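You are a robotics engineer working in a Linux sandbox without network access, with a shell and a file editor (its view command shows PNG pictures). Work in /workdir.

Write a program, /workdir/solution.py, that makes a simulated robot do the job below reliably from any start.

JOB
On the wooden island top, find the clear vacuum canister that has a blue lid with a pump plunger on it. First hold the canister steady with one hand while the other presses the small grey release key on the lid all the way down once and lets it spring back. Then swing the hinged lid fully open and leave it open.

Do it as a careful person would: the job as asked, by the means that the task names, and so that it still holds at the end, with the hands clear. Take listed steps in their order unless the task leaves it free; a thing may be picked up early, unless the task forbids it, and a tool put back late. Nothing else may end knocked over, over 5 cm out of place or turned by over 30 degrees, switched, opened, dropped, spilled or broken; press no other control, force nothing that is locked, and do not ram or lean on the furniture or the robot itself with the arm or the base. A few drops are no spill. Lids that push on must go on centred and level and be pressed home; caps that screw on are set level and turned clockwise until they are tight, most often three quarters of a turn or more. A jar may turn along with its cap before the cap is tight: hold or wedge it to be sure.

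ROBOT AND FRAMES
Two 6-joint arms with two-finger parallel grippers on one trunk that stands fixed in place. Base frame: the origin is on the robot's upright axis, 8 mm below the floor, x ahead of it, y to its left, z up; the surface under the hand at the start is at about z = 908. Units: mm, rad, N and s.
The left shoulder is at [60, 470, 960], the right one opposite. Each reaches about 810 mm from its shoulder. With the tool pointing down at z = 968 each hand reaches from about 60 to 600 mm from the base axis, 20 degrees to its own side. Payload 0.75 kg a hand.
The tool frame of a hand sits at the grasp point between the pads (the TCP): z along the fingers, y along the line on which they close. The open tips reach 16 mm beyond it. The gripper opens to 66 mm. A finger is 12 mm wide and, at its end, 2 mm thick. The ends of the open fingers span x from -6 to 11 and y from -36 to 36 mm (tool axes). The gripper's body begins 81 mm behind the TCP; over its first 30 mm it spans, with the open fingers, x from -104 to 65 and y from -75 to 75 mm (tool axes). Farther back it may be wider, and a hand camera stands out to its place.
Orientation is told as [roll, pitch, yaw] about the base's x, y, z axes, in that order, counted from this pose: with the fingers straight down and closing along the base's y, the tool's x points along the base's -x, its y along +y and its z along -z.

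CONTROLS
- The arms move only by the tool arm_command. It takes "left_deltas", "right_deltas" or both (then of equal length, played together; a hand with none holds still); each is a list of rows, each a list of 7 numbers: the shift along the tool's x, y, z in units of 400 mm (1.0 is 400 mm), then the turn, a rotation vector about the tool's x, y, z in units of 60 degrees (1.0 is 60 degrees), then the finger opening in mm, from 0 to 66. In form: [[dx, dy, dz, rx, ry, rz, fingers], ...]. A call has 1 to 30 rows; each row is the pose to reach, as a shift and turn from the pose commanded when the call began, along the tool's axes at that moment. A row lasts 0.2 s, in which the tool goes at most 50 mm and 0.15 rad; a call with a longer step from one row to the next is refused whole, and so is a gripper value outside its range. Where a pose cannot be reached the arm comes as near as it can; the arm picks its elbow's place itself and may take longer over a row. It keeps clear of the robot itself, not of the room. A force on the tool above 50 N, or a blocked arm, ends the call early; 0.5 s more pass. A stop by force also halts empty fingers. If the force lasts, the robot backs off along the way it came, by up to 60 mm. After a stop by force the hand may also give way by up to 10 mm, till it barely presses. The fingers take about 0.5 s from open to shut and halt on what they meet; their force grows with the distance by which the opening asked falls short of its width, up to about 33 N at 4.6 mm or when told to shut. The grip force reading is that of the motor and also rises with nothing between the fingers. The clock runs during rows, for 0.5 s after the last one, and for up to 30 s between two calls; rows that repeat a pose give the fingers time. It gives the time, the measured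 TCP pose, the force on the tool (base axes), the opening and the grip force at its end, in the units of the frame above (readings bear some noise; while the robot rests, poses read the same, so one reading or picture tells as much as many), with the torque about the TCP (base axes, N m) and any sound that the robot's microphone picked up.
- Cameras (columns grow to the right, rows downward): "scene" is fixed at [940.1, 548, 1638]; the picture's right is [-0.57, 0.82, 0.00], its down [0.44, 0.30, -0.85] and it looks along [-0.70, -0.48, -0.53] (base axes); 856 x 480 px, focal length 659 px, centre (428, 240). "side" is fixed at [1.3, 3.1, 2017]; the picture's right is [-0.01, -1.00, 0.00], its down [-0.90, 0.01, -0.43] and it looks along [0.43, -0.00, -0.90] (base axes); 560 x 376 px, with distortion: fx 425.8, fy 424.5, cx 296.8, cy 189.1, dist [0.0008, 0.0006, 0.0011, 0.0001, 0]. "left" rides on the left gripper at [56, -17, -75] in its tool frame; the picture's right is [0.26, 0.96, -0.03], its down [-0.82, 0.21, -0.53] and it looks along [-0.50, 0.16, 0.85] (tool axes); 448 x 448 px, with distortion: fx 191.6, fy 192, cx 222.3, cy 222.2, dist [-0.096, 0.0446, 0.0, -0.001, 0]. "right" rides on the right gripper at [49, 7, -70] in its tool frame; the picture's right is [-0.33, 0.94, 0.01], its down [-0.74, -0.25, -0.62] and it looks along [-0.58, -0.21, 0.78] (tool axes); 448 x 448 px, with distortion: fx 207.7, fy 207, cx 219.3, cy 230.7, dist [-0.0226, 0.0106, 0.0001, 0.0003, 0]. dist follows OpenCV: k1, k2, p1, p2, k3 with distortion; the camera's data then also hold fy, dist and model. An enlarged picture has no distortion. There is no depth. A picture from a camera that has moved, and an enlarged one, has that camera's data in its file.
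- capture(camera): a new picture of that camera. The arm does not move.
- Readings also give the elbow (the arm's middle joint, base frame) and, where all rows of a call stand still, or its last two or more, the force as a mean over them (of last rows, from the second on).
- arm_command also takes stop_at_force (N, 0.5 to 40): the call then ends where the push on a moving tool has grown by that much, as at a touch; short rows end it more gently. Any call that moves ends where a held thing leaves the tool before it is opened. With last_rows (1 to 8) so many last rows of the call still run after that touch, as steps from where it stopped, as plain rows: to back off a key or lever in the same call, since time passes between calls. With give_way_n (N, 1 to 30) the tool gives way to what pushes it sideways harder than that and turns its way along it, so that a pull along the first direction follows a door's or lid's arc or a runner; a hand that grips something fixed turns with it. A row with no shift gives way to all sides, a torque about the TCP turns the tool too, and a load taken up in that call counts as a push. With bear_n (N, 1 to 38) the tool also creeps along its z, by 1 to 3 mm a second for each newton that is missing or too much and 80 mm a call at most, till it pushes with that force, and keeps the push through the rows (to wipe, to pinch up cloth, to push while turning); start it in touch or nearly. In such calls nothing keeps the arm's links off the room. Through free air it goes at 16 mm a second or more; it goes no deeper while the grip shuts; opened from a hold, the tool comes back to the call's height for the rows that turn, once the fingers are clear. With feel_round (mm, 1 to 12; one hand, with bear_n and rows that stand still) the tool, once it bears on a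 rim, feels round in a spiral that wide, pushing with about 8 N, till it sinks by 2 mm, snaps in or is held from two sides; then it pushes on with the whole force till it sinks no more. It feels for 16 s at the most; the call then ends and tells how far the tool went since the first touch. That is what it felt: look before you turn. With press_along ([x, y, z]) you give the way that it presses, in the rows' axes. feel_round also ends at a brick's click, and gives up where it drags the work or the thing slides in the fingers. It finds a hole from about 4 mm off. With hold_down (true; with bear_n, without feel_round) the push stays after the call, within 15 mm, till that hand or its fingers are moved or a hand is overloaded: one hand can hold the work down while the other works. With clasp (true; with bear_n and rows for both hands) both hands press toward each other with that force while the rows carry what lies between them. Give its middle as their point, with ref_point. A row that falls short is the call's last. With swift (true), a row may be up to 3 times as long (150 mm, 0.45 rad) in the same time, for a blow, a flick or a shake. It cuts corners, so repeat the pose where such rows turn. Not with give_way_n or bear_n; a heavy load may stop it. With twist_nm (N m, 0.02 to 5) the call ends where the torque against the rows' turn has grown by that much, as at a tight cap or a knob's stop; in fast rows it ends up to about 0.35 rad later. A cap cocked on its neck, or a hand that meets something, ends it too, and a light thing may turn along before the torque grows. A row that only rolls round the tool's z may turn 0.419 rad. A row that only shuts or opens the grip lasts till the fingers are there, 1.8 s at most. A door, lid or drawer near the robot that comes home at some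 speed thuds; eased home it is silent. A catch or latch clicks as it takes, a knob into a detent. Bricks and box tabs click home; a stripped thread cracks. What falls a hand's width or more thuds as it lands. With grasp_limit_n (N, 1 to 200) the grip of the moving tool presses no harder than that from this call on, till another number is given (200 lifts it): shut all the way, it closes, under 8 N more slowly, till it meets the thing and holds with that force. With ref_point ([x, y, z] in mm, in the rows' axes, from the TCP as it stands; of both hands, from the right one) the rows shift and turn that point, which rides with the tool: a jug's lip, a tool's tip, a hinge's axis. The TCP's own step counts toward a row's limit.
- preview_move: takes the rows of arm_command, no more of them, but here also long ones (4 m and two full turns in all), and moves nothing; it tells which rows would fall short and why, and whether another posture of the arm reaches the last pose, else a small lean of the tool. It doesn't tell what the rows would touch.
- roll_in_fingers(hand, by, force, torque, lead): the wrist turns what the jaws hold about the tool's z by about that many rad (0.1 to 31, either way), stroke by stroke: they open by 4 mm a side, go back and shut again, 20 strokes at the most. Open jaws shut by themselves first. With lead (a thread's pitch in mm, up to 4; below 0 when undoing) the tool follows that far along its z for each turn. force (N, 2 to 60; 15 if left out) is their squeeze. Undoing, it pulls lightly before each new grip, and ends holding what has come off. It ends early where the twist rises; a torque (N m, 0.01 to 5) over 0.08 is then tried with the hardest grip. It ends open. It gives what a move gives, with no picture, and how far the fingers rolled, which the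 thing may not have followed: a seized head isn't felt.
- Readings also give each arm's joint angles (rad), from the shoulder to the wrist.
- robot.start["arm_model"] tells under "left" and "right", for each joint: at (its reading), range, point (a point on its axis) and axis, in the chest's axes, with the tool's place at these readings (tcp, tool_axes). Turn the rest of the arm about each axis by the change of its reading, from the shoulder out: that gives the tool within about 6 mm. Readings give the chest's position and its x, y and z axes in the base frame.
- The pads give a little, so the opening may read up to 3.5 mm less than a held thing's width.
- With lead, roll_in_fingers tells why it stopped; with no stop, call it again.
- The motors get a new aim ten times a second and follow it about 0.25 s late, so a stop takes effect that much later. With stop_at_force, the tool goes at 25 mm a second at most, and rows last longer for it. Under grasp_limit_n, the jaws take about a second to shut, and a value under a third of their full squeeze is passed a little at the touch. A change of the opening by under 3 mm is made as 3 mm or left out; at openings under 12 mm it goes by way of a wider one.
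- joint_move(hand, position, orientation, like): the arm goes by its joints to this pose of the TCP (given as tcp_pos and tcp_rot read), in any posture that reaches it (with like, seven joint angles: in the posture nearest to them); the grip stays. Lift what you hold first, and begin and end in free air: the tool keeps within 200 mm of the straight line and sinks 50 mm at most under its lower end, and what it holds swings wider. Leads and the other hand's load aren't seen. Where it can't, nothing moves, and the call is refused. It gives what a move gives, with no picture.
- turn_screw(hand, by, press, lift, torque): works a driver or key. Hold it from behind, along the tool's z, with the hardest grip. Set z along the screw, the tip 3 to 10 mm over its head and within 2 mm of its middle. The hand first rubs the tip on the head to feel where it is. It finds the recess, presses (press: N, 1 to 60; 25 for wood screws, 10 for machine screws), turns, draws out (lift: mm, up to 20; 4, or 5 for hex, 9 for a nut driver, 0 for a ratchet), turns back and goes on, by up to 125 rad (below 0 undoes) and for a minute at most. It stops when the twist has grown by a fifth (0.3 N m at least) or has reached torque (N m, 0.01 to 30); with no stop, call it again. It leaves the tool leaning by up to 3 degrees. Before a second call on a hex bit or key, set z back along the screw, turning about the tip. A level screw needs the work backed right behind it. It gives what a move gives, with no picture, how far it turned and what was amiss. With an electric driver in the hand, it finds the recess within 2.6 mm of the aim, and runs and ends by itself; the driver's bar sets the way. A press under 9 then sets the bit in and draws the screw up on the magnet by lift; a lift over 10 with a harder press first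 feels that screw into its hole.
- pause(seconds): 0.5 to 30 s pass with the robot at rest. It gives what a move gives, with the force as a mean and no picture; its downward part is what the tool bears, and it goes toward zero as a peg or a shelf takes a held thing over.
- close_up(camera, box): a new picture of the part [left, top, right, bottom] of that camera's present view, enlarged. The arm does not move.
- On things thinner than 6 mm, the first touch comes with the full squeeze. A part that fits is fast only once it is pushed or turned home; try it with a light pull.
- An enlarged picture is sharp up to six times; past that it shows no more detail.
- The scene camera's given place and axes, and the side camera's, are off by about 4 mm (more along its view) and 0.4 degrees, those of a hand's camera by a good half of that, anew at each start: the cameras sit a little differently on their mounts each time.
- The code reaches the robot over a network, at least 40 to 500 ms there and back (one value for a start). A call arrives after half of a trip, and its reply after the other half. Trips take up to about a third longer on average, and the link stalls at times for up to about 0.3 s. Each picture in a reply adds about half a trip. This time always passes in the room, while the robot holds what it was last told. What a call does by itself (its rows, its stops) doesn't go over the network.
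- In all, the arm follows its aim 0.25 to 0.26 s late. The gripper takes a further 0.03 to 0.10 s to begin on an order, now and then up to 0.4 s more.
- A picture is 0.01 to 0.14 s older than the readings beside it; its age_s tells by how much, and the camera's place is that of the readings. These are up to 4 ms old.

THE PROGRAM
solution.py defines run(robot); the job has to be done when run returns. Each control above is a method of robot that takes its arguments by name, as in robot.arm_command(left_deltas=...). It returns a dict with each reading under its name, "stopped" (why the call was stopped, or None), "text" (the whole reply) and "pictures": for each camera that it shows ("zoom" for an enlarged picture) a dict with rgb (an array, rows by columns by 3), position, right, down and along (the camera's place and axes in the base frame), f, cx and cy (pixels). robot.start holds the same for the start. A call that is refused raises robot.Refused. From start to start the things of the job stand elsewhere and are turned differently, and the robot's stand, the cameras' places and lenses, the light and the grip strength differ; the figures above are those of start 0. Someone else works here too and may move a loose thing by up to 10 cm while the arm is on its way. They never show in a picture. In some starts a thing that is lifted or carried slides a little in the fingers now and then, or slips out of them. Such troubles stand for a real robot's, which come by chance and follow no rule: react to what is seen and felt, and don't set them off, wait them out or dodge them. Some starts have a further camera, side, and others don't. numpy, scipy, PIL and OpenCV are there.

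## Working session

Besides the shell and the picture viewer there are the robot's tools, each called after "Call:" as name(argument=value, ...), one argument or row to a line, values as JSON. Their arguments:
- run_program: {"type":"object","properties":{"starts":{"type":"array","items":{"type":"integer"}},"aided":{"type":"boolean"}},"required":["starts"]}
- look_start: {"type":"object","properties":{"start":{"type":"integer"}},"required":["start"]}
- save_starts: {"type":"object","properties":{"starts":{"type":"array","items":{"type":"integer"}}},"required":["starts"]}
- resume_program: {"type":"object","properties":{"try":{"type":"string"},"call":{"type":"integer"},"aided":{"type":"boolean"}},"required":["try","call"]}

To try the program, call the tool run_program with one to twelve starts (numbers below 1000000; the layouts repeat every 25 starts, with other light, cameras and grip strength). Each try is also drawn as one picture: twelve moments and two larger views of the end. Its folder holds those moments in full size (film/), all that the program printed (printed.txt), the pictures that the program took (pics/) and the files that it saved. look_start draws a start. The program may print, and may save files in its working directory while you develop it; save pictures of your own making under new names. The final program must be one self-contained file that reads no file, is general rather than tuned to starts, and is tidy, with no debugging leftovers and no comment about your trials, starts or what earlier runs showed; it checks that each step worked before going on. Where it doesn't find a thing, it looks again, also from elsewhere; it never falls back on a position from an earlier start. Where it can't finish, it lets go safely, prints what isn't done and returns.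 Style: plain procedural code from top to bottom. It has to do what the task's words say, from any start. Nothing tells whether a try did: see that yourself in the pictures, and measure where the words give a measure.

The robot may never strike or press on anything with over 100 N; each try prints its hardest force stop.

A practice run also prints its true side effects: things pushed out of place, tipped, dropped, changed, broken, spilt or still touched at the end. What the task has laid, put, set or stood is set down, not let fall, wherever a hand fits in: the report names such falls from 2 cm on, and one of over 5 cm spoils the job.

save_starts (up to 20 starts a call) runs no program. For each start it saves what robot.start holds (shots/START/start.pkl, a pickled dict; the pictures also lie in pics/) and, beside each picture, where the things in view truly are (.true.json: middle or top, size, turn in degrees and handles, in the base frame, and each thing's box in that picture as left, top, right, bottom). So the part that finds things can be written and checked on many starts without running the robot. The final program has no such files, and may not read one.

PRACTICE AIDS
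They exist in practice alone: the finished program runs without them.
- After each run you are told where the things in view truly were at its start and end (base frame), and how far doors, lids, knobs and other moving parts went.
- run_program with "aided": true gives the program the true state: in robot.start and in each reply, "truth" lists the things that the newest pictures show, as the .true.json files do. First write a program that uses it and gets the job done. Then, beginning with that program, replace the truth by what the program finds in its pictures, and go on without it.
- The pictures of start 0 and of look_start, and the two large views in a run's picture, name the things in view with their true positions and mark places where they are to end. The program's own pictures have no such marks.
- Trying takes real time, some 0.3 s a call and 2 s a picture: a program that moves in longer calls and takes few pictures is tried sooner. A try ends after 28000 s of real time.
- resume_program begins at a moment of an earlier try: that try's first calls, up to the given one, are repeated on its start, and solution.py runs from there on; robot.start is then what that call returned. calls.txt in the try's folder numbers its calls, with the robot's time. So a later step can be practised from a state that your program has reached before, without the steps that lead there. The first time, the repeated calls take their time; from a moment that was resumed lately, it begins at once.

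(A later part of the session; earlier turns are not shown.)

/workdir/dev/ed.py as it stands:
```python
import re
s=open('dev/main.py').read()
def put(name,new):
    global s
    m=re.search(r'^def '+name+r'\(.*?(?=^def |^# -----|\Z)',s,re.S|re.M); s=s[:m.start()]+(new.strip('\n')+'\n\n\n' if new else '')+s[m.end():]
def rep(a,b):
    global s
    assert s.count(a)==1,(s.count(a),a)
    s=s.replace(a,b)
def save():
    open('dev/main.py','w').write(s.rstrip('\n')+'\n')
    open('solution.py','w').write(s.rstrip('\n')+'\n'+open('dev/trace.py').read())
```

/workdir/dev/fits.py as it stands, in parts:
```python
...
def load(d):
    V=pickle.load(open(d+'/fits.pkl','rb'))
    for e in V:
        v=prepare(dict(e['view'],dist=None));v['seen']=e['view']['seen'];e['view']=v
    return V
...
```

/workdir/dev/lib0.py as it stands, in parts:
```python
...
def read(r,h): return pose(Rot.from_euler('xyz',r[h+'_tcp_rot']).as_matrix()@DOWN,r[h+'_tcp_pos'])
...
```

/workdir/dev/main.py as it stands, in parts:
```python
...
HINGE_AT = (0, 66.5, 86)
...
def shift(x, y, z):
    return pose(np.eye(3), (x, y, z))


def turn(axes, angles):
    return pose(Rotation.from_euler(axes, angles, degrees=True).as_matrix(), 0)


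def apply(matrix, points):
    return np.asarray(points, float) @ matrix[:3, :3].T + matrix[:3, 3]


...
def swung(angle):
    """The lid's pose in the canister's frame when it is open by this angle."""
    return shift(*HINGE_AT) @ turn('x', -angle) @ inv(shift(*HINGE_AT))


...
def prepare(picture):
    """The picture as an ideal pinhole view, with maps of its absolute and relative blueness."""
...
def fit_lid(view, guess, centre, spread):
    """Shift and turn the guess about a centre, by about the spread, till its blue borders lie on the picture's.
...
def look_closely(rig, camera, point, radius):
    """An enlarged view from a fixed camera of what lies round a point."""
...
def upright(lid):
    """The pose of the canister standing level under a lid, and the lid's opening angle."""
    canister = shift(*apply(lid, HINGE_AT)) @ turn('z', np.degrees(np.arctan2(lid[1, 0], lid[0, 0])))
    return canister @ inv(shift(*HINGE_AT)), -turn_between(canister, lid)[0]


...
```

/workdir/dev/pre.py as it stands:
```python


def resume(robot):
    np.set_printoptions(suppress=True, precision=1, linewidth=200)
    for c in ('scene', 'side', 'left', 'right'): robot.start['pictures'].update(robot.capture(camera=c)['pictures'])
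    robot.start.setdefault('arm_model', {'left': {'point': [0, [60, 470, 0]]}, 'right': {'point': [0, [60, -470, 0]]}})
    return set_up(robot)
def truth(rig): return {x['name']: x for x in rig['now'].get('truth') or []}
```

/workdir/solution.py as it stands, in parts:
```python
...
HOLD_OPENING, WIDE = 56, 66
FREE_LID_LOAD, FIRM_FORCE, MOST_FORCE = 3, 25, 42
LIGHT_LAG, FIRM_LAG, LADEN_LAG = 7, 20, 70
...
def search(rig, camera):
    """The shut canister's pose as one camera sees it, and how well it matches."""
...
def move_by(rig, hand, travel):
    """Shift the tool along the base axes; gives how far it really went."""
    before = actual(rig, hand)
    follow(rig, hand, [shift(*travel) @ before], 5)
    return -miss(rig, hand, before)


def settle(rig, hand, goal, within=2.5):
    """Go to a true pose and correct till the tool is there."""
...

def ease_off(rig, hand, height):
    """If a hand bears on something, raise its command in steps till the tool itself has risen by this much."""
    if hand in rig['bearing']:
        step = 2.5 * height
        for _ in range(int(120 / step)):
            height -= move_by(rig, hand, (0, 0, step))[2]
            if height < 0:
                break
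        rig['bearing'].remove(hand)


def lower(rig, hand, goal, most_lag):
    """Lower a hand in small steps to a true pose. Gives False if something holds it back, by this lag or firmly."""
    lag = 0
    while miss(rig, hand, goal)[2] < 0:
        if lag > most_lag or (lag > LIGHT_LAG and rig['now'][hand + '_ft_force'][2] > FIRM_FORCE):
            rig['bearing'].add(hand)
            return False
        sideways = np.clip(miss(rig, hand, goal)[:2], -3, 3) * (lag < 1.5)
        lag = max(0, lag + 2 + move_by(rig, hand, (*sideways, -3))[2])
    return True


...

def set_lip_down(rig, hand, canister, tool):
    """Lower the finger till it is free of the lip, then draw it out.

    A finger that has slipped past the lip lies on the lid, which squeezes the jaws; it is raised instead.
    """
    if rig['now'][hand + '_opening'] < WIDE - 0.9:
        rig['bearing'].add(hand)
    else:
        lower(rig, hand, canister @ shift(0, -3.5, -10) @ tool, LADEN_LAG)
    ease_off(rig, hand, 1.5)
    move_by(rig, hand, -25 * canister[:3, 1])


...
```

Call:
run_program(
  starts=[117,119,120,121,122,123,124,127,132,136,139,143],
)

```text
start 117: the program ran to its end; ended at 306 s after 237 calls; force stops 0; side effects: none; picture: runs/046_start117/film.png
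truly, at the start (base frame, mm): vacuum canister middle [448.0, 14.0, 943.0], turned -5.0 degrees; vacuum release key middle [494.0, -31.0, 998.0], slid to -0.0 (shut 0.0, open 3.0); vacuum canister lid middle [447.0, 8.0, 991.0], turned to -0.0 degrees (shut 0.0, open 100.0); green shaker lid middle [605.0, -368.0, 1094.0], turned -83.0 degrees; green shaker bottle middle [605.0, -368.0, 985.0], turned -83.0 degrees; kitchen scale tare button middle [590.0, -626.0, 922.0], slid to -0.0 (shut 0.0, open 2.0)
truly, at the end (base frame, mm): vacuum canister middle [452.0, 14.0, 943.0], turned -2.0 degrees; vacuum release key middle [506.0, 106.0, 1093.0], slid to -0.0 (shut 0.0, open 3.0); vacuum canister lid middle [456.0, 95.0, 1060.0], turned to 100.0 degrees (shut 0.0, open 100.0); green shaker lid middle [605.0, -368.0, 1094.0], turned -83.0 degrees; vacuum pump plunger middle [460.0, 192.0, 1037.0], slid to -0.0 (shut 0.0, open 40.0); green shaker bottle middle [605.0, -368.0, 985.0], turned -83.0 degrees; kitchen scale tare button middle [590.0, -626.0, 922.0], slid to -0.0 (shut 0.0, open 2.0)
truly, parts that move: vacuum release key slides from 0 (shut) to 3 (open) mm: -0 at the start, -0 to 3 on the way, -0 at the end; vacuum canister lid turns from 0 (shut) to 100 (open) degrees: -0 at the start, -0 to 100 on the way, 100 at the end; kitchen scale tare button slides from 0 (shut) to 2 (open) mm: -0 at the start, -0 to -0 on the way, -0 at the end; vacuum pump plunger slides from 0 (shut) to 40 (open) mm: -0 at the start, -0 to -0 on the way, -0 at the end; island left drawer slides from 0 (shut) to 300 (open) mm: 0 at the start, 0 to 0 on the way, 0 at the end
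The lid is still in its catch, so its lip gets a tap.
The lid is still in its catch, so its lip gets a tap.
The lid is still in its catch, so its lip gets a tap.
Done: the key was pressed and the lid stands open by 100 degrees.

start 119: the program ran to its end; ended at 299 s after 197 calls; force stops 0; side effects: none; picture: runs/046_start119/film.png
truly, at the start (base frame, mm): vacuum canister middle [530.0, 14.0, 933.0], turned -138.0 degrees; vacuum release key middle [466.0, 10.0, 988.0], slid to -0.0 (shut 0.0, open 3.0); vacuum canister lid middle [526.0, 18.0, 981.0], turned to -0.0 degrees (shut 0.0, open 100.0); whey protein pouch middle [652.0, 387.0, 996.0], turned -142.0 degrees
truly, at the end (base frame, mm): vacuum canister middle [498.0, 62.0, 933.0], turned -138.0 degrees; vacuum release key middle [524.0, -41.0, 1083.0], slid to -0.0 (shut 0.0, open 3.0); vacuum canister lid middle [553.0, 2.0, 1051.0], turned to 100.0 degrees (shut 0.0, open 100.0); whey protein pouch middle [652.0, 387.0, 996.0], turned -142.0 degrees
truly, parts that move: vacuum release key slides from 0 (shut) to 3 (open) mm: -0 at the start, -0 to 3 on the way, -0 at the end; vacuum canister lid turns from 0 (shut) to 100 (open) degrees: -0 at the start, -0 to 100 on the way, 100 at the end; vacuum pump plunger slides from 0 (shut) to 40 (open) mm: -0 at the start, -0 to -0 on the way, -0 at the end; island left drawer slides from 0 (shut) to 300 (open) mm: 0 at the start, 0 to 0 on the way, 0 at the end
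The lid is still in its catch, so its lip gets a tap.
Done: the key was pressed and the lid stands open by 100 degrees.

start 120: the program ran to its end; ended at 156 s after 97 calls; force stops 0; side effects: none; picture: runs/046_start120/film.png
truly, at the start (base frame, mm): vacuum canister middle [460.0, -18.0, 939.0], turned -50.0 degrees; vacuum release key middle [461.0, -82.0, 994.0], slid to -0.0 (shut 0.0, open 3.0); vacuum canister lid middle [455.0, -22.0, 987.0], turned to -0.0 degrees (shut 0.0, open 100.0); green shaker lid middle [704.0, -455.0, 1091.0], turned -83.0 degrees; green shaker bottle middle [704.0, -455.0, 982.0], turned -83.0 degrees
truly, at the end (base frame, mm): vacuum canister middle [462.0, -18.0, 939.0], turned -50.0 degrees; vacuum release key middle [566.0, 5.0, 1089.0], slid to -0.0 (shut 0.0, open 3.0); vacuum canister lid middle [524.0, 35.0, 1057.0], turned to 100.0 degrees (shut 0.0, open 100.0); green shaker lid middle [704.0, -455.0, 1091.0], turned -83.0 degrees; green shaker bottle middle [704.0, -455.0, 982.0], turned -83.0 degrees
truly, parts that move: vacuum release key slides from 0 (shut) to 3 (open) mm: -0 at the start, -0 to 3 on the way, -0 at the end; vacuum canister lid turns from 0 (shut) to 100 (open) degrees: -0 at the start, -0 to 100 on the way, 100 at the end; vacuum pump plunger slides from 0 (shut) to 40 (open) mm: -0 at the start, -0 to -0 on the way, -0 at the end; island left drawer slides from 0 (shut) to 300 (open) mm: 0 at the start, 0 to 0 on the way, 0 at the end
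Done: the key was pressed and the lid stands open by 100 degrees.

start 121: the program ran to its end; ended at 191 s after 185 calls; force stops 0; side effects: none; picture: runs/046_start121/film.png
truly, at the start (base frame, mm): vacuum canister middle [451.0, -51.0, 947.0], turned 21.0 degrees; vacuum release key middle [512.0, -70.0, 1002.0], slid to -0.0 (shut 0.0, open 3.0); vacuum canister lid middle [453.0, -57.0, 995.0], turned to -0.0 degrees (shut 0.0, open 100.0); green shaker lid middle [659.0, -653.0, 1099.0], turned -87.0 degrees; powder scoop middle [650.0, -514.0, 915.0], turned -82.0 degrees; green shaker bottle middle [659.0, -653.0, 990.0], turned -87.0 degrees
truly, at the end (base frame, mm): vacuum canister middle [447.0, -49.0, 947.0], turned 19.0 degrees; vacuum release key middle [464.0, 56.0, 1097.0], slid to -0.0 (shut 0.0, open 3.0); vacuum canister lid middle [421.0, 28.0, 1065.0], turned to 100.0 degrees (shut 0.0, open 100.0); vacuum pump plunger middle [390.0, 120.0, 1042.0], slid to -0.0 (shut 0.0, open 40.0); green shaker lid middle [659.0, -653.0, 1099.0], turned -87.0 degrees; powder scoop middle [650.0, -514.0, 915.0], turned -82.0 degrees; green shaker bottle middle [659.0, -653.0, 990.0], turned -87.0 degrees
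truly, parts that move: vacuum release key slides from 0 (shut) to 3 (open) mm: -0 at the start, -0 to 3 on the way, -0 at the end; vacuum canister lid turns from 0 (shut) to 100 (open) degrees: -0 at the start, -0 to 100 on the way, 100 at the end; vacuum pump plunger slides from 0 (shut) to 40 (open) mm: -0 at the start, -0 to -0 on the way, -0 at the end; island left drawer slides from 0 (shut) to 300 (open) mm: 0 at the start, 0 to 0 on the way, 0 at the end
The lid is still in its catch, so its lip gets a tap.
Done: the key was pressed and the lid stands open by 100 degrees.

start 122: the program ran to its end; ended at 204 s after 186 calls; force stops 0; side effects: none; picture: runs/046_start122/film.png
truly, at the start (base frame, mm): vacuum canister middle [500.0, -73.0, 930.0], turned -139.0 degrees; vacuum release key middle [436.0, -75.0, 985.0], slid to -0.0 (shut 0.0, open 3.0); vacuum canister lid middle [496.0, -68.0, 978.0], turned to -0.0 degrees (shut 0.0, open 100.0); green shaker lid middle [671.0, -430.0, 1081.0], turned -89.0 degrees; green shaker bottle middle [671.0, -430.0, 972.0], turned -89.0 degrees
truly, at the end (base frame, mm): vacuum canister middle [499.0, -71.0, 930.0], turned -139.0 degrees; vacuum release key middle [523.0, -175.0, 1080.0], slid to -0.0 (shut 0.0, open 3.0); vacuum canister lid middle [553.0, -133.0, 1048.0], turned to 100.0 degrees (shut 0.0, open 100.0); green shaker lid middle [671.0, -430.0, 1081.0], turned -89.0 degrees; green shaker bottle middle [671.0, -430.0, 972.0], turned -89.0 degrees; vacuum pump plunger middle [616.0, -206.0, 1024.0], slid to -0.0 (shut 0.0, open 40.0)
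truly, parts that move: vacuum release key slides from 0 (shut) to 3 (open) mm: -0 at the start, -0 to 3 on the way, -0 at the end; vacuum canister lid turns from 0 (shut) to 100 (open) degrees: -0 at the start, -0 to 100 on the way, 100 at the end; vacuum pump plunger slides from 0 (shut) to 40 (open) mm: -0 at the start, -0 to -0 on the way, -0 at the end; island left drawer slides from 0 (shut) to 300 (open) mm: 0 at the start, 0 to 0 on the way, 0 at the end
The lid is still in its catch, so its lip gets a tap.
Done: the key was pressed and the lid stands open by 100 degrees.

start 123: the program ran to its end; ended at 223 s after 186 calls; force stops 0; side effects: none; picture: runs/046_start123/film.png
truly, at the start (base frame, mm): vacuum canister middle [523.0, 35.0, 950.0], turned -159.0 degrees; vacuum release key middle [462.0, 54.0, 1005.0], slid to -0.0 (shut 0.0, open 3.0); vacuum canister lid middle [521.0, 41.0, 998.0], turned to -0.0 degrees (shut 0.0, open 100.0); green shaker lid middle [682.0, -401.0, 1101.0], turned -86.0 degrees; green shaker bottle middle [682.0, -401.0, 992.0], turned -86.0 degrees
truly, at the end (base frame, mm): vacuum canister middle [523.0, 35.0, 950.0], turned -159.0 degrees; vacuum release key middle [511.0, -72.0, 1100.0], slid to -0.0 (shut 0.0, open 3.0); vacuum canister lid middle [553.0, -42.0, 1067.0], turned to 100.0 degrees (shut 0.0, open 100.0); green shaker lid middle [682.0, -401.0, 1101.0], turned -86.0 degrees; green shaker bottle middle [682.0, -401.0, 992.0], turned -86.0 degrees
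truly, parts that move: vacuum release key slides from 0 (shut) to 3 (open) mm: -0 at the start, -0 to 3 on the way, -0 at the end; vacuum canister lid turns from 0 (shut) to 100 (open) degrees: -0 at the start, -0 to 100 on the way, 100 at the end; vacuum pump plunger slides from 0 (shut) to 40 (open) mm: -0 at the start, -0 to -0 on the way, -0 at the end; island left drawer slides from 0 (shut) to 300 (open) mm: 0 at the start, 0 to 0 on the way, 0 at the end
The lid is still in its catch, so its lip gets a tap.
Done: the key was pressed and the lid stands open by 99 degrees.

start 124: the program ran to its end; ended at 122 s after 108 calls; force stops 0; side effects: none; picture: runs/046_start124/film.png
truly, at the start (base frame, mm): vacuum canister middle [485.0, -60.0, 932.0], turned 179.0 degrees; vacuum release key middle [435.0, -19.0, 987.0], slid to -0.0 (shut 0.0, open 3.0); vacuum canister lid middle [485.0, -54.0, 980.0], turned to -0.0 degrees (shut 0.0, open 100.0); green shaker lid middle [718.0, -415.0, 1083.0], turned -86.0 degrees
truly, at the end (base frame, mm): vacuum canister middle [486.0, -59.0, 932.0], turned 180.0 degrees; vacuum release key middle [435.0, -154.0, 1082.0], slid to -0.0 (shut 0.0, open 3.0); vacuum canister lid middle [485.0, -141.0, 1049.0], turned to 100.0 degrees (shut 0.0, open 100.0); vacuum pump plunger middle [485.0, -238.0, 1026.0], slid to -0.0 (shut 0.0, open 40.0); green shaker lid middle [718.0, -415.0, 1083.0], turned -86.0 degrees
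truly, parts that move: vacuum release key slides from 0 (shut) to 3 (open) mm: -0 at the start, -0 to 3 on the way, -0 at the end; vacuum canister lid turns from 0 (shut) to 100 (open) degrees: -0 at the start, -0 to 100 on the way, 100 at the end; vacuum pump plunger slides from 0 (shut) to 40 (open) mm: -0 at the start, -0 to -0 on the way, -0 at the end; island left drawer slides from 0 (shut) to 300 (open) mm: 0 at the start, 0 to 0 on the way, 0 at the end
Done: the key was pressed and the lid stands open by 100 degrees.

start 127: the program ran to its end; ended at 198 s after 182 calls; force stops 0; side effects: none; picture: runs/046_start127/film.png
truly, at the start (base frame, mm): vacuum canister middle [516.0, 55.0, 938.0], turned -121.0 degrees; vacuum release key middle [456.0, 33.0, 993.0], slid to -0.0 (shut 0.0, open 3.0); vacuum canister lid middle [511.0, 58.0, 986.0], turned to -0.0 degrees (shut 0.0, open 100.0); green shaker lid middle [621.0, -321.0, 1090.0], turned -85.0 degrees; green shaker bottle middle [621.0, -321.0, 981.0], turned -85.0 degrees; kitchen scale tare button middle [598.0, -579.0, 917.0], slid to -0.0 (shut 0.0, open 2.0)
truly, at the end (base frame, mm): vacuum canister middle [522.0, 54.0, 938.0], turned -124.0 degrees; vacuum release key middle [573.0, -40.0, 1088.0], slid to -0.0 (shut 0.0, open 3.0); vacuum canister lid middle [590.0, 8.0, 1056.0], turned to 100.0 degrees (shut 0.0, open 100.0); green shaker lid middle [621.0, -321.0, 1090.0], turned -85.0 degrees; kitchen scale tare button middle [598.0, -579.0, 917.0], slid to -0.0 (shut 0.0, open 2.0); green shaker bottle middle [621.0, -321.0, 981.0], turned -85.0 degrees
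truly, parts that move: vacuum release key slides from 0 (shut) to 3 (open) mm: -0 at the start, -0 to 3 on the way, -0 at the end; vacuum canister lid turns from 0 (shut) to 100 (open) degrees: -0 at the start, -0 to 100 on the way, 100 at the end; kitchen scale tare button slides from 0 (shut) to 2 (open) mm: -0 at the start, -0 to -0 on the way, -0 at the end; vacuum pump plunger slides from 0 (shut) to 40 (open) mm: -0 at the start, -0 to 2.8 on the way, 2.7 at the end; island left drawer slides from 0 (shut) to 300 (open) mm: 0 at the start, 0 to 0 on the way, 0 at the end
The lid is still in its catch, so its lip gets a tap.
Done: the key was pressed and the lid stands open by 100 degrees.

start 132: the program ran to its end; ended at 232 s after 210 calls; force stops 0; side effects: none; picture: runs/046_start132/film.png
truly, at the start (base frame, mm): vacuum canister middle [470.0, -106.0, 935.0], turned 154.0 degrees; vacuum release key middle [443.0, -48.0, 990.0], slid to -0.0 (shut 0.0, open 3.0); vacuum canister lid middle [472.0, -101.0, 983.0], turned to -0.0 degrees (shut 0.0, open 100.0); green shaker lid middle [580.0, -508.0, 1086.0], turned -96.0 degrees; green shaker bottle middle [580.0, -508.0, 977.0], turned -96.0 degrees; powder scoop middle [594.0, -370.0, 902.0], turned -91.0 degrees; vacuum pump plunger middle [470.0, -106.0, 1082.0], slid to -0.0 (shut 0.0, open 40.0); kitchen scale tare button middle [507.0, -756.0, 914.0], slid to -0.0 (shut 0.0, open 2.0); protein tub lid middle [708.0, -537.0, 1010.0], turned -96.0 degrees
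truly, at the end (base frame, mm): vacuum canister middle [468.0, -109.0, 935.0], turned 155.0 degrees; vacuum release key middle [383.0, -174.0, 1085.0], slid to -0.0 (shut 0.0, open 3.0); vacuum canister lid middle [433.0, -183.0, 1052.0], turned to 100.0 degrees (shut 0.0, open 100.0); vacuum pump plunger middle [392.0, -271.0, 1029.0], slid to -0.0 (shut 0.0, open 40.0); green shaker lid middle [580.0, -508.0, 1086.0], turned -96.0 degrees; green shaker bottle middle [580.0, -508.0, 977.0], turned -96.0 degrees; powder scoop middle [594.0, -370.0, 902.0], turned -91.0 degrees; kitchen scale tare button middle [507.0, -756.0, 914.0], slid to -0.0 (shut 0.0, open 2.0); protein tub lid middle [708.0, -537.0, 1010.0], turned -96.0 degrees
truly, parts that move: vacuum release key slides from 0 (shut) to 3 (open) mm: -0 at the start, -0 to 3 on the way, -0 at the end; vacuum canister lid turns from 0 (shut) to 100 (open) degrees: -0 at the start, -0 to 100 on the way, 100 at the end; vacuum pump plunger slides from 0 (shut) to 40 (open) mm: -0 at the start, -0 to -0 on the way, -0 at the end; kitchen scale tare button slides from 0 (shut) to 2 (open) mm: -0 at the start, -0 to -0 on the way, -0 at the end; island left drawer slides from 0 (shut) to 300 (open) mm: 0 at the start, 0 to 0 on the way, 0 at the end
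The lid is still in its catch, so its lip gets a tap.
Done: the key was pressed and the lid stands open by 100 degrees.

start 136: the program ran to its end; ended at 250 s after 205 calls; force stops 0; side effects: none; picture: runs/046_start136/film.png
truly, at the start (base frame, mm): vacuum canister middle [478.0, 18.0, 945.0], turned -55.0 degrees; vacuum release key middle [473.0, -46.0, 1000.0], slid to -0.0 (shut 0.0, open 3.0); vacuum canister lid middle [473.0, 14.0, 993.0], turned to -0.0 degrees (shut 0.0, open 100.0); kitchen scale tare button middle [608.0, -535.0, 924.0], slid to -0.0 (shut 0.0, open 2.0); green shaker lid middle [684.0, -288.0, 1096.0], turned -97.0 degrees
truly, at the end (base frame, mm): vacuum canister middle [481.0, 19.0, 945.0], turned -56.0 degrees; vacuum release key middle [587.0, 30.0, 1095.0], slid to -0.0 (shut 0.0, open 3.0); vacuum canister lid middle [549.0, 65.0, 1062.0], turned to 100.0 degrees (shut 0.0, open 100.0); kitchen scale tare button middle [608.0, -535.0, 924.0], slid to -0.0 (shut 0.0, open 2.0); green shaker lid middle [684.0, -288.0, 1096.0], turned -97.0 degrees
truly, parts that move: vacuum release key slides from 0 (shut) to 3 (open) mm: -0 at the start, -0 to 3 on the way, -0 at the end; vacuum canister lid turns from 0 (shut) to 100 (open) degrees: -0 at the start, -0 to 100 on the way, 100 at the end; kitchen scale tare button slides from 0 (shut) to 2 (open) mm: -0 at the start, -0 to -0 on the way, -0 at the end; vacuum pump plunger slides from 0 (shut) to 40 (open) mm: -0 at the start, -0 to -0 on the way, -0 at the end; island left drawer slides from 0 (shut) to 300 (open) mm: 0 at the start, 0 to 0 on the way, 0 at the end
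The lid is still in its catch, so its lip gets a tap.
The lid is still in its catch, so its lip gets a tap.
Done: the key was pressed and the lid stands open by 99 degrees.

start 139: the program ran to its end; ended at 209 s after 200 calls; force stops 0; side effects: none; picture: runs/046_start139/film.png
truly, at the start (base frame, mm): vacuum canister middle [396.0, 74.0, 949.0], turned 46.0 degrees; vacuum release key middle [459.0, 82.0, 1004.0], slid to -0.0 (shut 0.0, open 3.0); vacuum canister lid middle [400.0, 69.0, 997.0], turned to -0.0 degrees (shut 0.0, open 100.0); green shaker lid middle [592.0, -493.0, 1101.0], turned -94.0 degrees; green shaker bottle middle [592.0, -493.0, 992.0], turned -94.0 degrees; powder scoop middle [600.0, -355.0, 917.0], turned -88.0 degrees; vacuum pump plunger middle [396.0, 74.0, 1097.0], slid to -0.0 (shut 0.0, open 40.0)
truly, at the end (base frame, mm): vacuum canister middle [395.0, 71.0, 949.0], turned 46.0 degrees; vacuum release key middle [362.0, 172.0, 1099.0], slid to -0.0 (shut 0.0, open 3.0); vacuum canister lid middle [336.0, 127.0, 1067.0], turned to 100.0 degrees (shut 0.0, open 100.0); green shaker lid middle [592.0, -493.0, 1101.0], turned -94.0 degrees; vacuum pump plunger middle [267.0, 195.0, 1044.0], slid to -0.0 (shut 0.0, open 40.0); green shaker bottle middle [592.0, -493.0, 992.0], turned -94.0 degrees; powder scoop middle [600.0, -355.0, 917.0], turned -88.0 degrees
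truly, parts that move: vacuum release key slides from 0 (shut) to 3 (open) mm: -0 at the start, -0 to 3 on the way, -0 at the end; vacuum canister lid turns from 0 (shut) to 100 (open) degrees: -0 at the start, -0 to 100 on the way, 100 at the end; vacuum pump plunger slides from 0 (shut) to 40 (open) mm: -0 at the start, -0 to -0 on the way, -0 at the end; island left drawer slides from 0 (shut) to 300 (open) mm: 0 at the start, 0 to 0 on the way, 0 at the end
The lid is still in its catch, so its lip gets a tap.
Done: the key was pressed and the lid stands open by 100 degrees.

start 143: the program ran to its end; ended at 137 s after 107 calls; force stops 0; side effects: none; picture: runs/046_start143/film.png
truly, at the start (base frame, mm): vacuum canister middle [529.0, 207.0, 935.0], turned 13.0 degrees; vacuum release key middle [586.0, 179.0, 990.0], slid to -0.0 (shut 0.0, open 3.0); vacuum canister lid middle [530.0, 201.0, 983.0], turned to -0.0 degrees (shut 0.0, open 100.0); vacuum pump plunger middle [529.0, 207.0, 1082.0], slid to -0.0 (shut 0.0, open 40.0)
truly, at the end (base frame, mm): vacuum canister middle [527.0, 210.0, 935.0], turned 12.0 degrees; vacuum release key middle [557.0, 313.0, 1085.0], slid to -0.0 (shut 0.0, open 3.0); vacuum canister lid middle [511.0, 290.0, 1053.0], turned to 100.0 degrees (shut 0.0, open 100.0); vacuum pump plunger middle [491.0, 384.0, 1029.0], slid to -0.0 (shut 0.0, open 40.0)
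truly, parts that move: vacuum release key slides from 0 (shut) to 3 (open) mm: -0 at the start, -0 to 3 on the way, -0 at the end; vacuum canister lid turns from 0 (shut) to 100 (open) degrees: -0 at the start, -0 to 100 on the way, 100 at the end; vacuum pump plunger slides from 0 (shut) to 40 (open) mm: -0 at the start, -0 to -0 on the way, -0 at the end; island left drawer slides from 0 (shut) to 300 (open) mm: 0 at the start, 0 to 0 on the way, 0 at the end
Done: the key was pressed and the lid stands open by 99 degrees.
```

```bash
cd /workdir && ls runs/046_start119/pics | grep png | tr '\n' ' '; echo; grep -v arm_command runs/046_start119/calls.txt | tr '\n' ';'; echo; cat runs/046_start119/pics/002_zoom.json | head -c 600; python3 - <<'E'
import glob,json
from PIL import Image
exec(open('/workdir/dev/main.py').read())
np.set_printoptions(suppress=True,precision=1)
print()
for f in sorted(glob.glob('/workdir/runs/046_start119/pics/*zoom.png')):
    j=json.load(open(f[:-3]+'json'));rgb=np.array(Image.open(f).convert('RGB'))
    try: p={k:np.array(j[k]) if isinstance(j[k],list) else j[k] for k in ('position','right','down','along','f','cx','cy')}
    except KeyError: print(j.keys());break
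    p['rgb']=rgb;v=prepare(p)
    fits=[fit_lid(v,C@swung(a),C@shift(*HINGE_AT),(15,15,10,15,.4,6)) for C in [shift(x,y,893)@turn('z',-138) for x,y in((530,14),(514,38),(498,62))] for a in (0,30,95)]
    l,m=max(fits,key=lambda t:t[1]);C,a=upright(l);print(f[-12:],rgb.shape[1],C[:3,3],round(a,1),round(m,2))
E
```

```text
000_left.png 000_right.png 000_scene.png 000_side.png 001_scene.png 002_zoom.png 003_side.png 004_zoom.png 005_zoom.png 006_zoom.png 010_right.png 013_right.png 032_left.png 036_left.png 070_zoom.png 071_zoom.png 075_left.png 077_left.png 127_zoom.png 128_zoom.png 132_left.png 134_left.png 175_zoom.png 176_zoom.png 177_scene.png 178_zoom.png 179_zoom.png 180_zoom.png 181_side.png 182_zoom.png 183_zoom.png 184_zoom.png 188_left.png 191_left.png 215_zoom.png 216_zoom.png 223_zoom.png 224_zoom.png 230_zoom.png 231_zoom.png 
1 0.3 s capture;2 1.1 s close_up;3 2.0 s capture;4 2.8 s close_up;5 3.5 s close_up;6 4.2 s close_up;9 12.9 s capture;11 17.5 s capture;26 40.3 s capture;29 45.9 s capture;56 90.3 s close_up;57 91.0 s close_up;60 99.5 s capture;62 102.8 s capture;104 160.8 s close_up;105 161.7 s close_up;108 169.7 s capture;110 173.8 s capture;146 224.4 s close_up;147 225.2 s close_up;148 225.9 s capture;149 226.7 s close_up;150 227.4 s close_up;151 228.2 s close_up;152 229.0 s capture;153 229.7 s close_up;154 230.6 s close_up;155 231.3 s close_up;158 239.7 s capture;161 244.7 s capture;183 272.8 s close_up;184 273.5 s close_up;190 284.5 s close_up;191 285.4 s close_up;196 297.4 s close_up;197 298.1 s close_up;
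{"position": [376.6, -646.1, 1801.7], "right": [0.9991, -0.0415, 0.0], "down": [-0.0275, -0.6618, -0.7492], "along": [0.0311, 0.7485, -0.6624], "f": 1768.2, "cx": 244.3, "cy": -10.7, "age_s": 0.019}
002_zoom.png 856 [515.7  11.5 905.2] 0.7 0.98
004_zoom.png 560 [525.   12.  900.2] -0.5 0.98
005_zoom.png 856 [516.   13.2 903.5] 0.7 0.99
006_zoom.png 560 [525.1  11.9 900. ] -0.4 0.99
070_zoom.png 856 [516.1  13.4 903.4] 0.7 1.0
071_zoom.png 560 [525.4  12.2 899.9] -0.4 0.99
127_zoom.png 856 [515.8  14.7 903.5] 0.7 0.99
128_zoom.png 560 [525.   13.5 900.2] -0.4 0.99
175_zoom.png 856 [483.2  61.7 904.4] 3.3 0.99
176_zoom.png 560 [492.6  60.8 900.2] 2.2 0.99
178_zoom.png 856 [483.   59.3 906.7] 3.3 0.97
179_zoom.png 856 [530.  14. 893.] -0.0 0
180_zoom.png 856 [530.  14. 893.] -0.0 0
182_zoom.png 560 [492.1  60.6 900.8] 2.1 0.99
183_zoom.png 856 [483.2  61.7 904.5] 3.3 0.99
184_zoom.png 560 [492.5  60.7 900.3] 2.2 0.99
215_zoom.png 856 [483.   57.8 908.4] 23.5 0.99
216_zoom.png 560 [494.9  61.3 896.3] 22.5 0.94
223_zoom.png 856 [485.2  68.  897.6] 94.7 0.79
224_zoom.png 560 [496.5  61.7 890.6] 93.9 0.59
230_zoom.png 856 [485.3  66.7 898.1] 100.8 0.61
231_zoom.png 560 [495.7  61.  892.6] 100.1 0.98
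```

View /workdir/runs/046_start119/film.png

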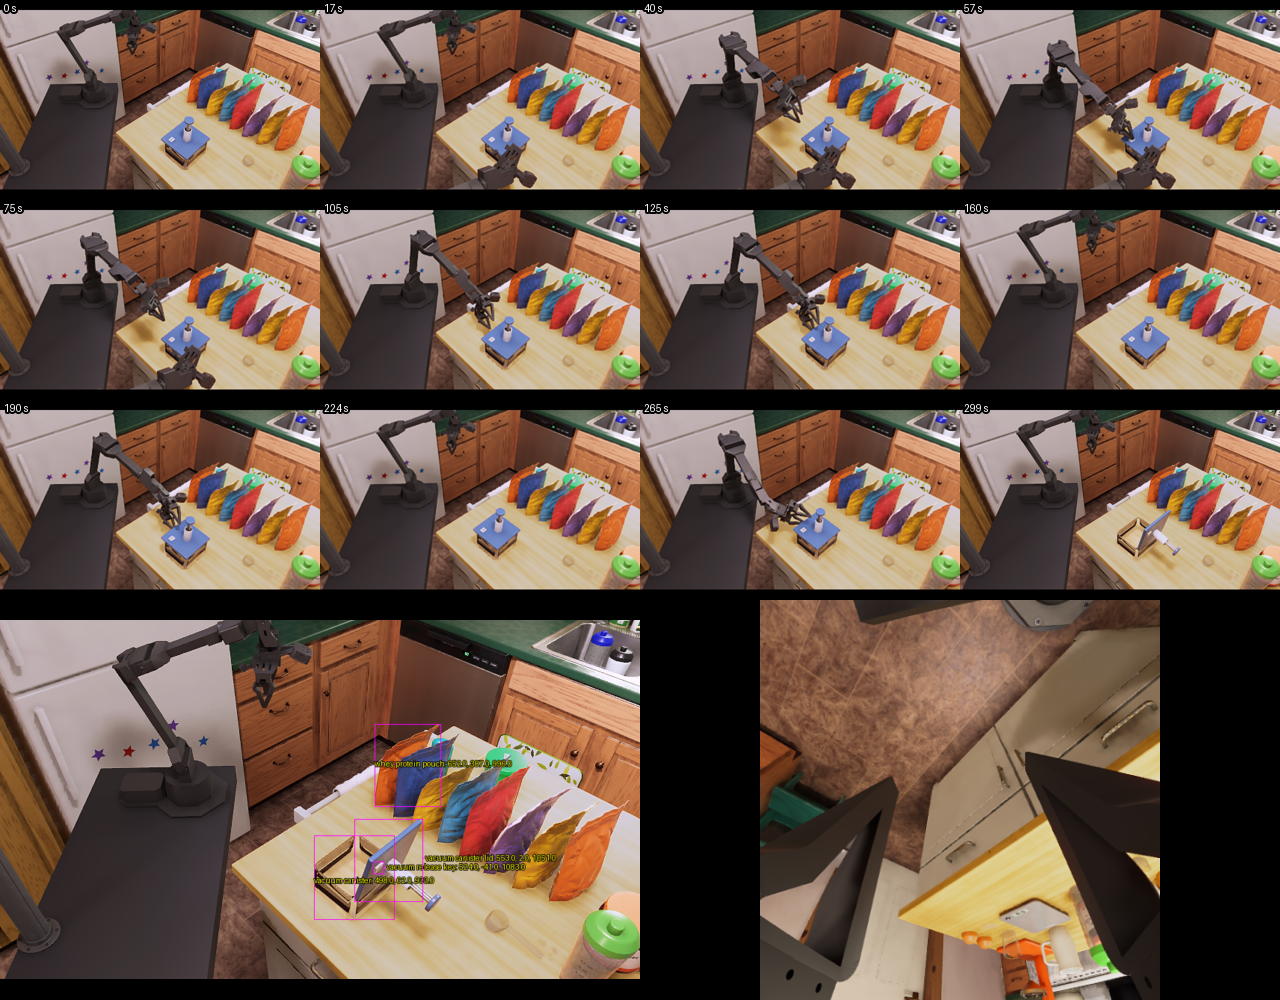

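```bash
cd /workdir && awk 'NR>=110&&NR<=146{printf "%s:%.1f ",$1,$2-p}{p=$2}' runs/046_start119/calls.txt; cat dev/main.py dev/pre.py > solution.py && cat >> solution.py <<'E'
def run(robot):
    print({k: v for k, v in robot.start.items() if k.startswith('left_') and 'joint' not in k})
    rig = resume(robot)
    T = robot.capture(camera='scene')['truth']
    for t in T:
        if 'vacuum c' in t['name']: print({k: t.get(k) for k in ('name','centre','yaw','tilt','now')})
    c = [t for t in T if t['name']=='vacuum canister'][0]
    C = shift(*np.array(c['centre']) - [0, 0, 40]) @ turn('z', c['yaw'])
    for cam in ('scene', 'side'): look_closely(rig, cam, apply(C, (0, -60, 80)), 90)
E
```

```text
110:0.4 111:1.4 112:1.3 113:1.4 114:1.3 115:1.6 116:1.3 117:1.3 118:1.2 119:1.3 120:1.3 121:1.2 122:1.2 123:1.1 124:1.3 125:1.3 126:1.3 127:1.1 128:1.2 129:1.1 130:1.3 131:1.2 132:1.2 133:1.3 134:1.2 135:1.2 136:1.2 137:1.2 138:1.4 139:1.1 140:1.2 141:1.2 142:1.3 143:1.9 144:2.2 145:5.8 146:0.5 
```

Call:
resume_program(
  try="046_start119",
  call=143,
  aided=true,
)

```text
start 119: the program ran to its end; ended at 221 s after 7 calls; force stops 0; side effects: vacuum box is still touched; vacuum box lid was not taken as far as it goes; picture: runs/047_start119/film.png
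truly, at the start (base frame, mm): vacuum canister middle [530.0, 14.0, 933.0], turned -138.0 degrees; vacuum release key middle [466.0, 10.0, 988.0], slid to -0.0 (shut 0.0, open 3.0); vacuum canister lid middle [526.0, 18.0, 981.0], turned to -0.0 degrees (shut 0.0, open 100.0); whey protein pouch middle [652.0, 387.0, 996.0], turned -142.0 degrees
truly, at the end (base frame, mm): vacuum canister middle [517.0, 31.0, 933.0], turned -136.0 degrees; vacuum release key middle [454.0, 25.0, 993.0], slid to -0.0 (shut 0.0, open 3.0); vacuum canister lid middle [513.0, 35.0, 984.0], turned to 2.5 degrees (shut 0.0, open 100.0); vacuum pump plunger middle [520.0, 28.0, 1083.0], slid to -0.0 (shut 0.0, open 40.0); island left drawer middle [570.0, 1.0, 750.0], slid to 0.0 (shut 0.0, open 300.0); peach electrolytes pouch middle [740.0, 277.0, 992.0], turned -148.0 degrees; berry collagen pouch middle [698.0, 337.0, 996.0], turned -146.0 degrees; whey protein pouch middle [652.0, 387.0, 996.0], turned -142.0 degrees; vanilla protein pouch middle [796.0, 239.0, 999.0], turned -148.0 degrees; daily greens pouch middle [834.0, 186.0, 997.0], turned -148.0 degrees; powder scoop middle [818.0, -85.0, 901.0], turned -45.0 degrees; cocoa protein pouch middle [886.0, 131.0, 998.0], turned -148.0 degrees
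truly, parts that move: vacuum release key slides from 0 (shut) to 3 (open) mm: -0 at the start, -0 to 3 on the way, -0 at the end; vacuum canister lid turns from 0 (shut) to 100 (open) degrees: -0 at the start, -0 to 7.3 on the way, 2.5 at the end; vacuum pump plunger slides from 0 (shut) to 40 (open) mm: -0 at the start, -0 to -0 on the way, -0 at the end; island left drawer slides from 0 (shut) to 300 (open) mm: 0 at the start, 0 to 0 on the way, 0 at the end
{'left_tcp_pos': [476.5, 89.0, 1010.2], 'left_tcp_rot': [-1.288, 0.096, 0.506], 'left_ft_force': [13.4, -12.5, 10.5], 'left_wrist_torque': [0.15, -0.14, 0.3], 'left_opening': 64.0, 'left_gripper_force': 0.2, 'left_elbow': [178.0, 394.0, 1231.9]}
{'name': 'vacuum canister', 'centre': [517.0, 31.0, 933.0], 'yaw': -136.0, 'tilt': 0, 'now': None}
{'name': 'vacuum canister lid', 'centre': [513.0, 35.0, 984.0], 'yaw': None, 'tilt': None, 'now': 2.5}
```

```bash
cd /workdir && cp dev/main.py solution.py && python3 - <<'E'
import glob
from PIL import Image
f=sorted(glob.glob('/workdir/runs/047_start119/pics/*zoom.png'))[-2:]+sorted(glob.glob('/workdir/runs/047_start119/pics/*left.png'))[-1:]
I=[Image.open(x) for x in f];W=Image.new('RGB',(sum(i.width for i in I),max(i.height for i in I)));x=0
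for i in I:W.paste(i,(x,0));x+=i.width
W.save('/workdir/pics/h.png')
E
grep -A34 "196.3 r tap_li" runs/034_start68/trace.txt | cut -c1-150
```

```text
196.3 r tap_li 2 [-50.3 -72.9  95.2] [-54.7 -48.3 156. ] F [-8 -7  3] op 65.7 0.3 key -0.0 lid 6.8 [526.0, 208.0, 935.0] 11.0 0  
197.5 r lower<set_li 2 [-46.1 -69.3  91.8] [-51.  -44.1 152.5] F [-18 -18   1] op 66.0 0.0 key -0.0 lid 5.9 [526.0, 208.0, 935.0] 11.0 0  
198.4 r lower<set_li 1 [-42.9 -66.6  90.6] [-47.9 -41.6 151.1] F [-18 -17   2] op 65.7 1.1 key -0.0 lid 5.6 [526.0, 208.0, 935.0] 11.0 0  
199.4 r lower<set_li 1 [-42.1 -67.   90.1] [-47.  -42.5 150.9] F [5 6 3] op 65.7 0.1 key -0.0 lid 5.5 [526.0, 208.0, 935.0] 11.0 0  
200.4 r lower<set_li 1 [-41.6 -67.6  86.5] [-46.1 -42.9 147.3] F [3 2 5] op 65.7 0.9 key -0.0 lid 4.0 [526.0, 208.0, 935.0] 11.0 0  
201.3 r lower<set_li 1 [-41.6 -67.7  85.6] [-46.4 -43.6 145.8] F [15 14  2] op 65.0 0.1 key -0.0 lid 3.7 [526.0, 208.0, 935.0] 11.0 0  
202.3 r lower<set_li 1 [-41.7 -67.7  85.7] [-46.6 -44.  145.7] F [14 13  3] op 64.7 0.1 key -0.0 lid 3.6 [526.0, 208.0, 935.0] 11.0 0  
203.4 r lower<set_li 2 [-41.6 -67.6  85.9] [-46.4 -44.5 145.4] F [-2 -3  5] op 64.0 0.0 key -0.0 lid 3.6 [527.0, 208.0, 935.0] 11.0 0  
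204.4 r lower<set_li 1 [-41.7 -67.5  85.9] [-47.  -44.2 146. ] F [5 3 8] op 64.7 0.0 key -0.0 lid 3.6 [527.0, 209.0, 935.0] 11.0 0  
205.4 r lower<set_li 1 [-41.6 -67.5  85.9] [-47.  -44.5 145.9] F [7 5 9] op 64.4 0.1 key -0.0 lid 3.6 [527.0, 209.0, 935.0] 11.0 0  
206.4 r lower<set_li 1 [-41.5 -67.4  86.1] [-47.  -44.8 145.7] F [ 8  6 10] op 64.0 0.0 key -0.0 lid 3.6 [527.0, 209.0, 935.0] 11.0 0  
207.3 r lower<set_li 1 [-41.4 -67.3  86. ] [-47.1 -44.8 145.7] F [ 9  6 10] op 64.0 0.1 key -0.0 lid 3.6 [527.0, 209.0, 935.0] 11.0 0  
208.3 r lower<set_li 1 [-41.2 -67.2  86. ] [-47.1 -45.  145.7] F [ 8  6 12] op 64.0 0.2 key -0.0 lid 3.5 [527.0, 209.0, 935.0] 11.0 0  
209.2 r lower<set_li 1 [-41.1 -67.2  86.1] [-47.2 -45.3 145.6] F [ 8  6 12] op 63.7 0.0 key -0.0 lid 3.5 [527.0, 209.0, 935.0] 11.0 0  
210.2 r lower<set_li 1 [-41.2 -67.3  86.1] [-47.5 -45.8 145.4] F [12 10 12] op 63.4 0.1 key -0.0 lid 3.5 [527.0, 209.0, 935.0] 11.0 0  
211.2 r lower<set_li 1 [-41.3 -67.4  86.4] [-47.7 -46.2 145.3] F [12 11 13] op 63.0 0.1 key -0.0 lid 3.5 [527.0, 209.0, 935.0] 11.0 0  
213.2 r rise<clear_ 6 [-43.2 -67.9  85.9] [-49.2 -43.6 146.7] F [-16 -16   2] op 65.7 0.0 key -0.0 lid 3.6 [526.0, 208.0, 935.0] 11.0 0  
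214.9 r rise<clear_ 5 [-43.2 -67.5  94.5] [-48.4 -42.5 155.1] F [-6 -6 -2] op 65.7 0.4 key -0.0 lid 7.2 [526.0, 208.0, 935.0] 11.0 0  
216.9 r clear_ 6 [ -74.4 -119.   140.6] [-78.3 -93.4 201. ] F [16 18 -3] op 65.7 0.1 key -0.0 lid 2.6 [517.0, 185.0, 935.0] 11.0 0  
222.5 r swing_<clear_ 24 [-368.1 -650.   227.1] [-354.7 -585.7  229.7] F [10  0  8] op 65.7 0.1 key -0.0 lid 2.6 [517.0, 185.0, 935.0] 11.0 0  
## measure_lid [(array([515. , 178.2, 912.3]), 11.0), 2.27] [0.88, 0.99] ('true', 2.6, [517.0, 185.0, 935.0], 11.0, 0)
## plan_lift [4.81, 'left', (-45, 35, 60, 180, 0, 20)] [0.88, 0.99] ('true', 2.6, [517.0, 185.0, 935.0], 11.0, 0)
228.4 l swing_<come_n 19 [-103.8 -100.2  140.7] [-103.6  -63.9  195.4] F [-11  27  -6] op 65.7 0.2 key -0.0 lid 2.6 [517.0, 185.0, 935.0] 11.0 0  
229.3 l settle<come_n 1 [-101.3 -100.1  130.1] [-101.1  -63.9  184.9] F [ 12 -32   4] op 65.7 0.0 key -0.0 lid 2.6 [517.0, 185.0, 935.0] 11.0 0  
230.5 l settle<come_n 2 [-101.3  -95.5  143.8] [-101.6  -57.4  197.3] F [ 1 -2 -7] op 65.7 0.0 key -0.0 lid 2.6 [517.0, 185.0, 935.0] 11.0 0  
  sight left 22 0.97 E [5.  5.3 4.9] [ 1.1  3.9 -1.5]
233.1 l settle<come_n 7 [-44.8 -98.3 115.1] [-45.  -59.3 167.9] F [ 1 -4  5] op 65.7 0.2 key -0.0 lid 2.6 [517.0, 185.0, 935.0] 11.0 0  
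234.2 l settle<come_n 2 [ -43.5 -100.8  101.7] [-43.8 -63.1 155.6] F [-12  26  -3] op 65.7 0.0 key -0.0 lid 2.6 [517.0, 185.0, 935.0] 11.0 0  
  sight left 23 0.82 E [7.3 7.8 4.1] [ 0.1  4.8 -2.1]
236.5 l settle<come_n 1 [ -43.8 -102.    94.5] [-43.9 -64.7 148.6] F [ 12 -22   1] op 65.7 0.0 key -0.0 lid 2.6 [517.0, 185.0, 935.0] 11.0 0  
237.4 l settle<come_n 1 [ -45.1 -101.1   94.9] [-44.5 -64.3 149.3] F [ 15 -30   0] op 65.7 0.0 key -0.0 lid 2.6 [517.0, 185.0, 935.0] 11.0 0  
238.4 l settle<come_n 1 [ -45.4 -100.1  100.5] [-45.4 -62.8 154.6] F [ 1  1 -8] op 65.7 0.0 key -0.0 lid 2.6 [517.0, 185.0, 935.0] 11.0 0  
239.8 l settle<reach_ 3 [-45.4 -98.7  78. ] [-45.5 -59.9 131. ] F [  3 -10   5] op 65.7 0.1 key -0.0 lid 2.6 [517.0, 185.0, 935.0] 11.0 0  
240.7 l settle<reach_ 1 [-45.7 -96.2  71. ] [-46.  -57.9 124.4] F [ 1 -7  4] op 65.7 0.0 key -0.0 lid 2.6 [517.0, 185.0, 935.0] 11.0 0  
241.9 l settle<reach_ 2 [-45.8 -78.9  54.7] [-45.5 -42.5 109.4] F [ 11 -25  -4] op 65.7 0.0 key -0.0 lid 2.6 [517.0, 185.0, 935.0] 11.0 0  
```

View /workdir/pics/h.png

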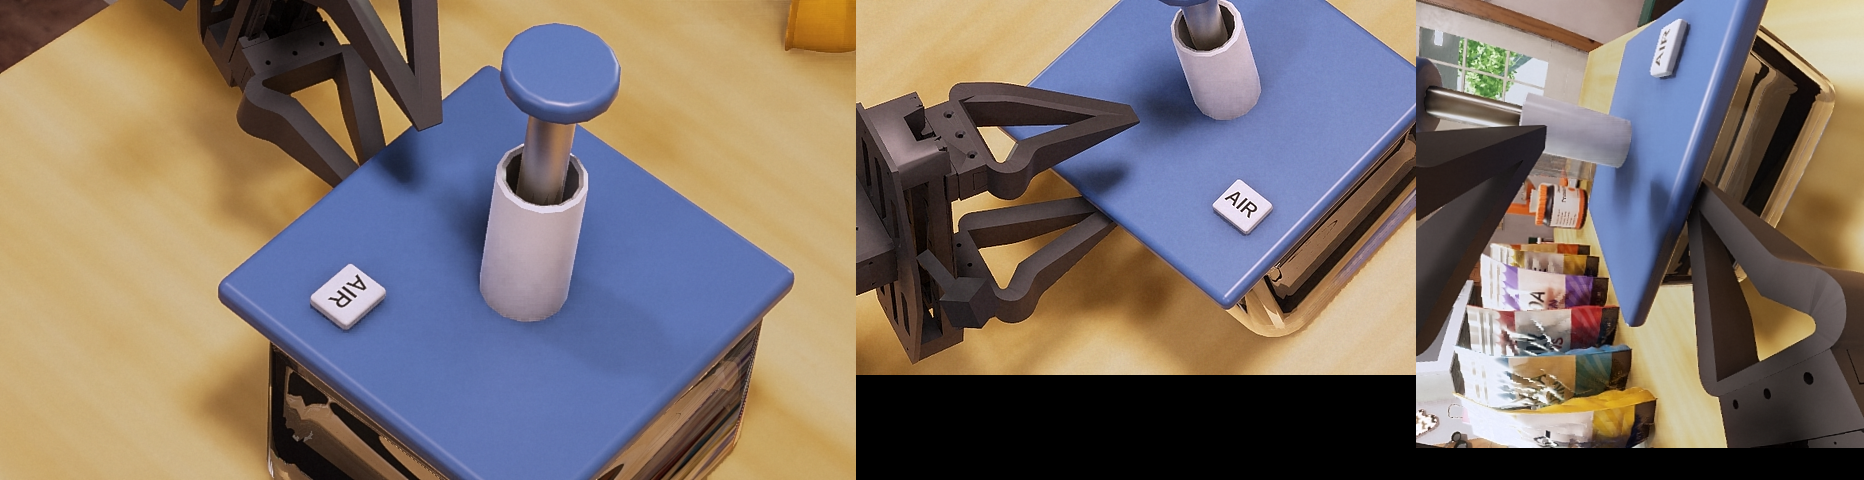

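```bash
cd /workdir && grep -h "settle<reach_\|weigh_<" runs/0[234]*_*/trace.txt | python3 -c "
import sys,re,numpy as np
z=[float(re.search(r'op (\S+)',l)[1]) for l in sys.stdin];print(len(z),np.percentile(z,[0,.1,1,5,50,100]))"
cat > /tmp/e.py <<'E'
exec(open('dev/ed.py').read())
put('set_lip_down','''
def set_lip_down(rig, hand, canister, tool):
    """Lower the finger till it is free of the lip, then draw it out.

    A finger that comes to lie on the canister's rim or on the lid is first raised, or it would drag the canister.
    """
    lower(rig, hand, canister @ shift(0, -3.5, -10) @ tool, LADEN_LAG)
    ease_off(rig, hand, 2)
    move_by(rig, hand, -25 * canister[:3, 1])
''')
rep("""if lag > most_lag or (lag > LIGHT_LAG and rig['now'][hand + '_ft_force'][2] > FIRM_FORCE):""","if lag > most_lag or squeezed(rig, hand):")
rep("Gives False if something holds it back, by this lag or firmly.","Gives False if it is squeezed or held back by over this lag.")
rep("FREE_LID_LOAD, FIRM_FORCE, MOST_FORCE = 3, 25, 42","FREE_LID_LOAD, MOST_FORCE = 3, 42")
put('ease_off','''
def squeezed(rig, hand):
    """Whether wide-open jaws are pushed together, as they are when the lower finger lies on something."""
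    return rig['opening'][hand] == WIDE and rig['now'][hand + '_opening'] < WIDE - 0.9


def ease_off(rig, hand, height):
    """If a hand bears on something, raise its command in steps till the tool itself has risen by this much."""
    if hand in rig['bearing']:
        step = 2.5 * height
        for _ in range(int(120 / step)):
            rise = move_by(rig, hand, (0, 0, step))[2]
            height -= 0 if squeezed(rig, hand) else rise
            if height < 0:
                break
        rig['bearing'].remove(hand)
''')
save()
t=open('solution.py').read()
t=t.replace("lower(rig, hand, canister @ shift(0, -3.5, -10) @ tool, LADEN_LAG)","""ajar = _S['true'][1] > 3
    if ajar: settle(rig, hand, canister @ shift(0, 4, 16) @ tool)
    lower(rig, hand, canister @ shift(0, 4 if ajar else -3.5, -10) @ tool, LADEN_LAG)""")
open('solution.py','w').write(t)
E
python3 /tmp/e.py
```

```text
2092 [65.3 65.3 65.5 65.6 65.9 66.1]
```

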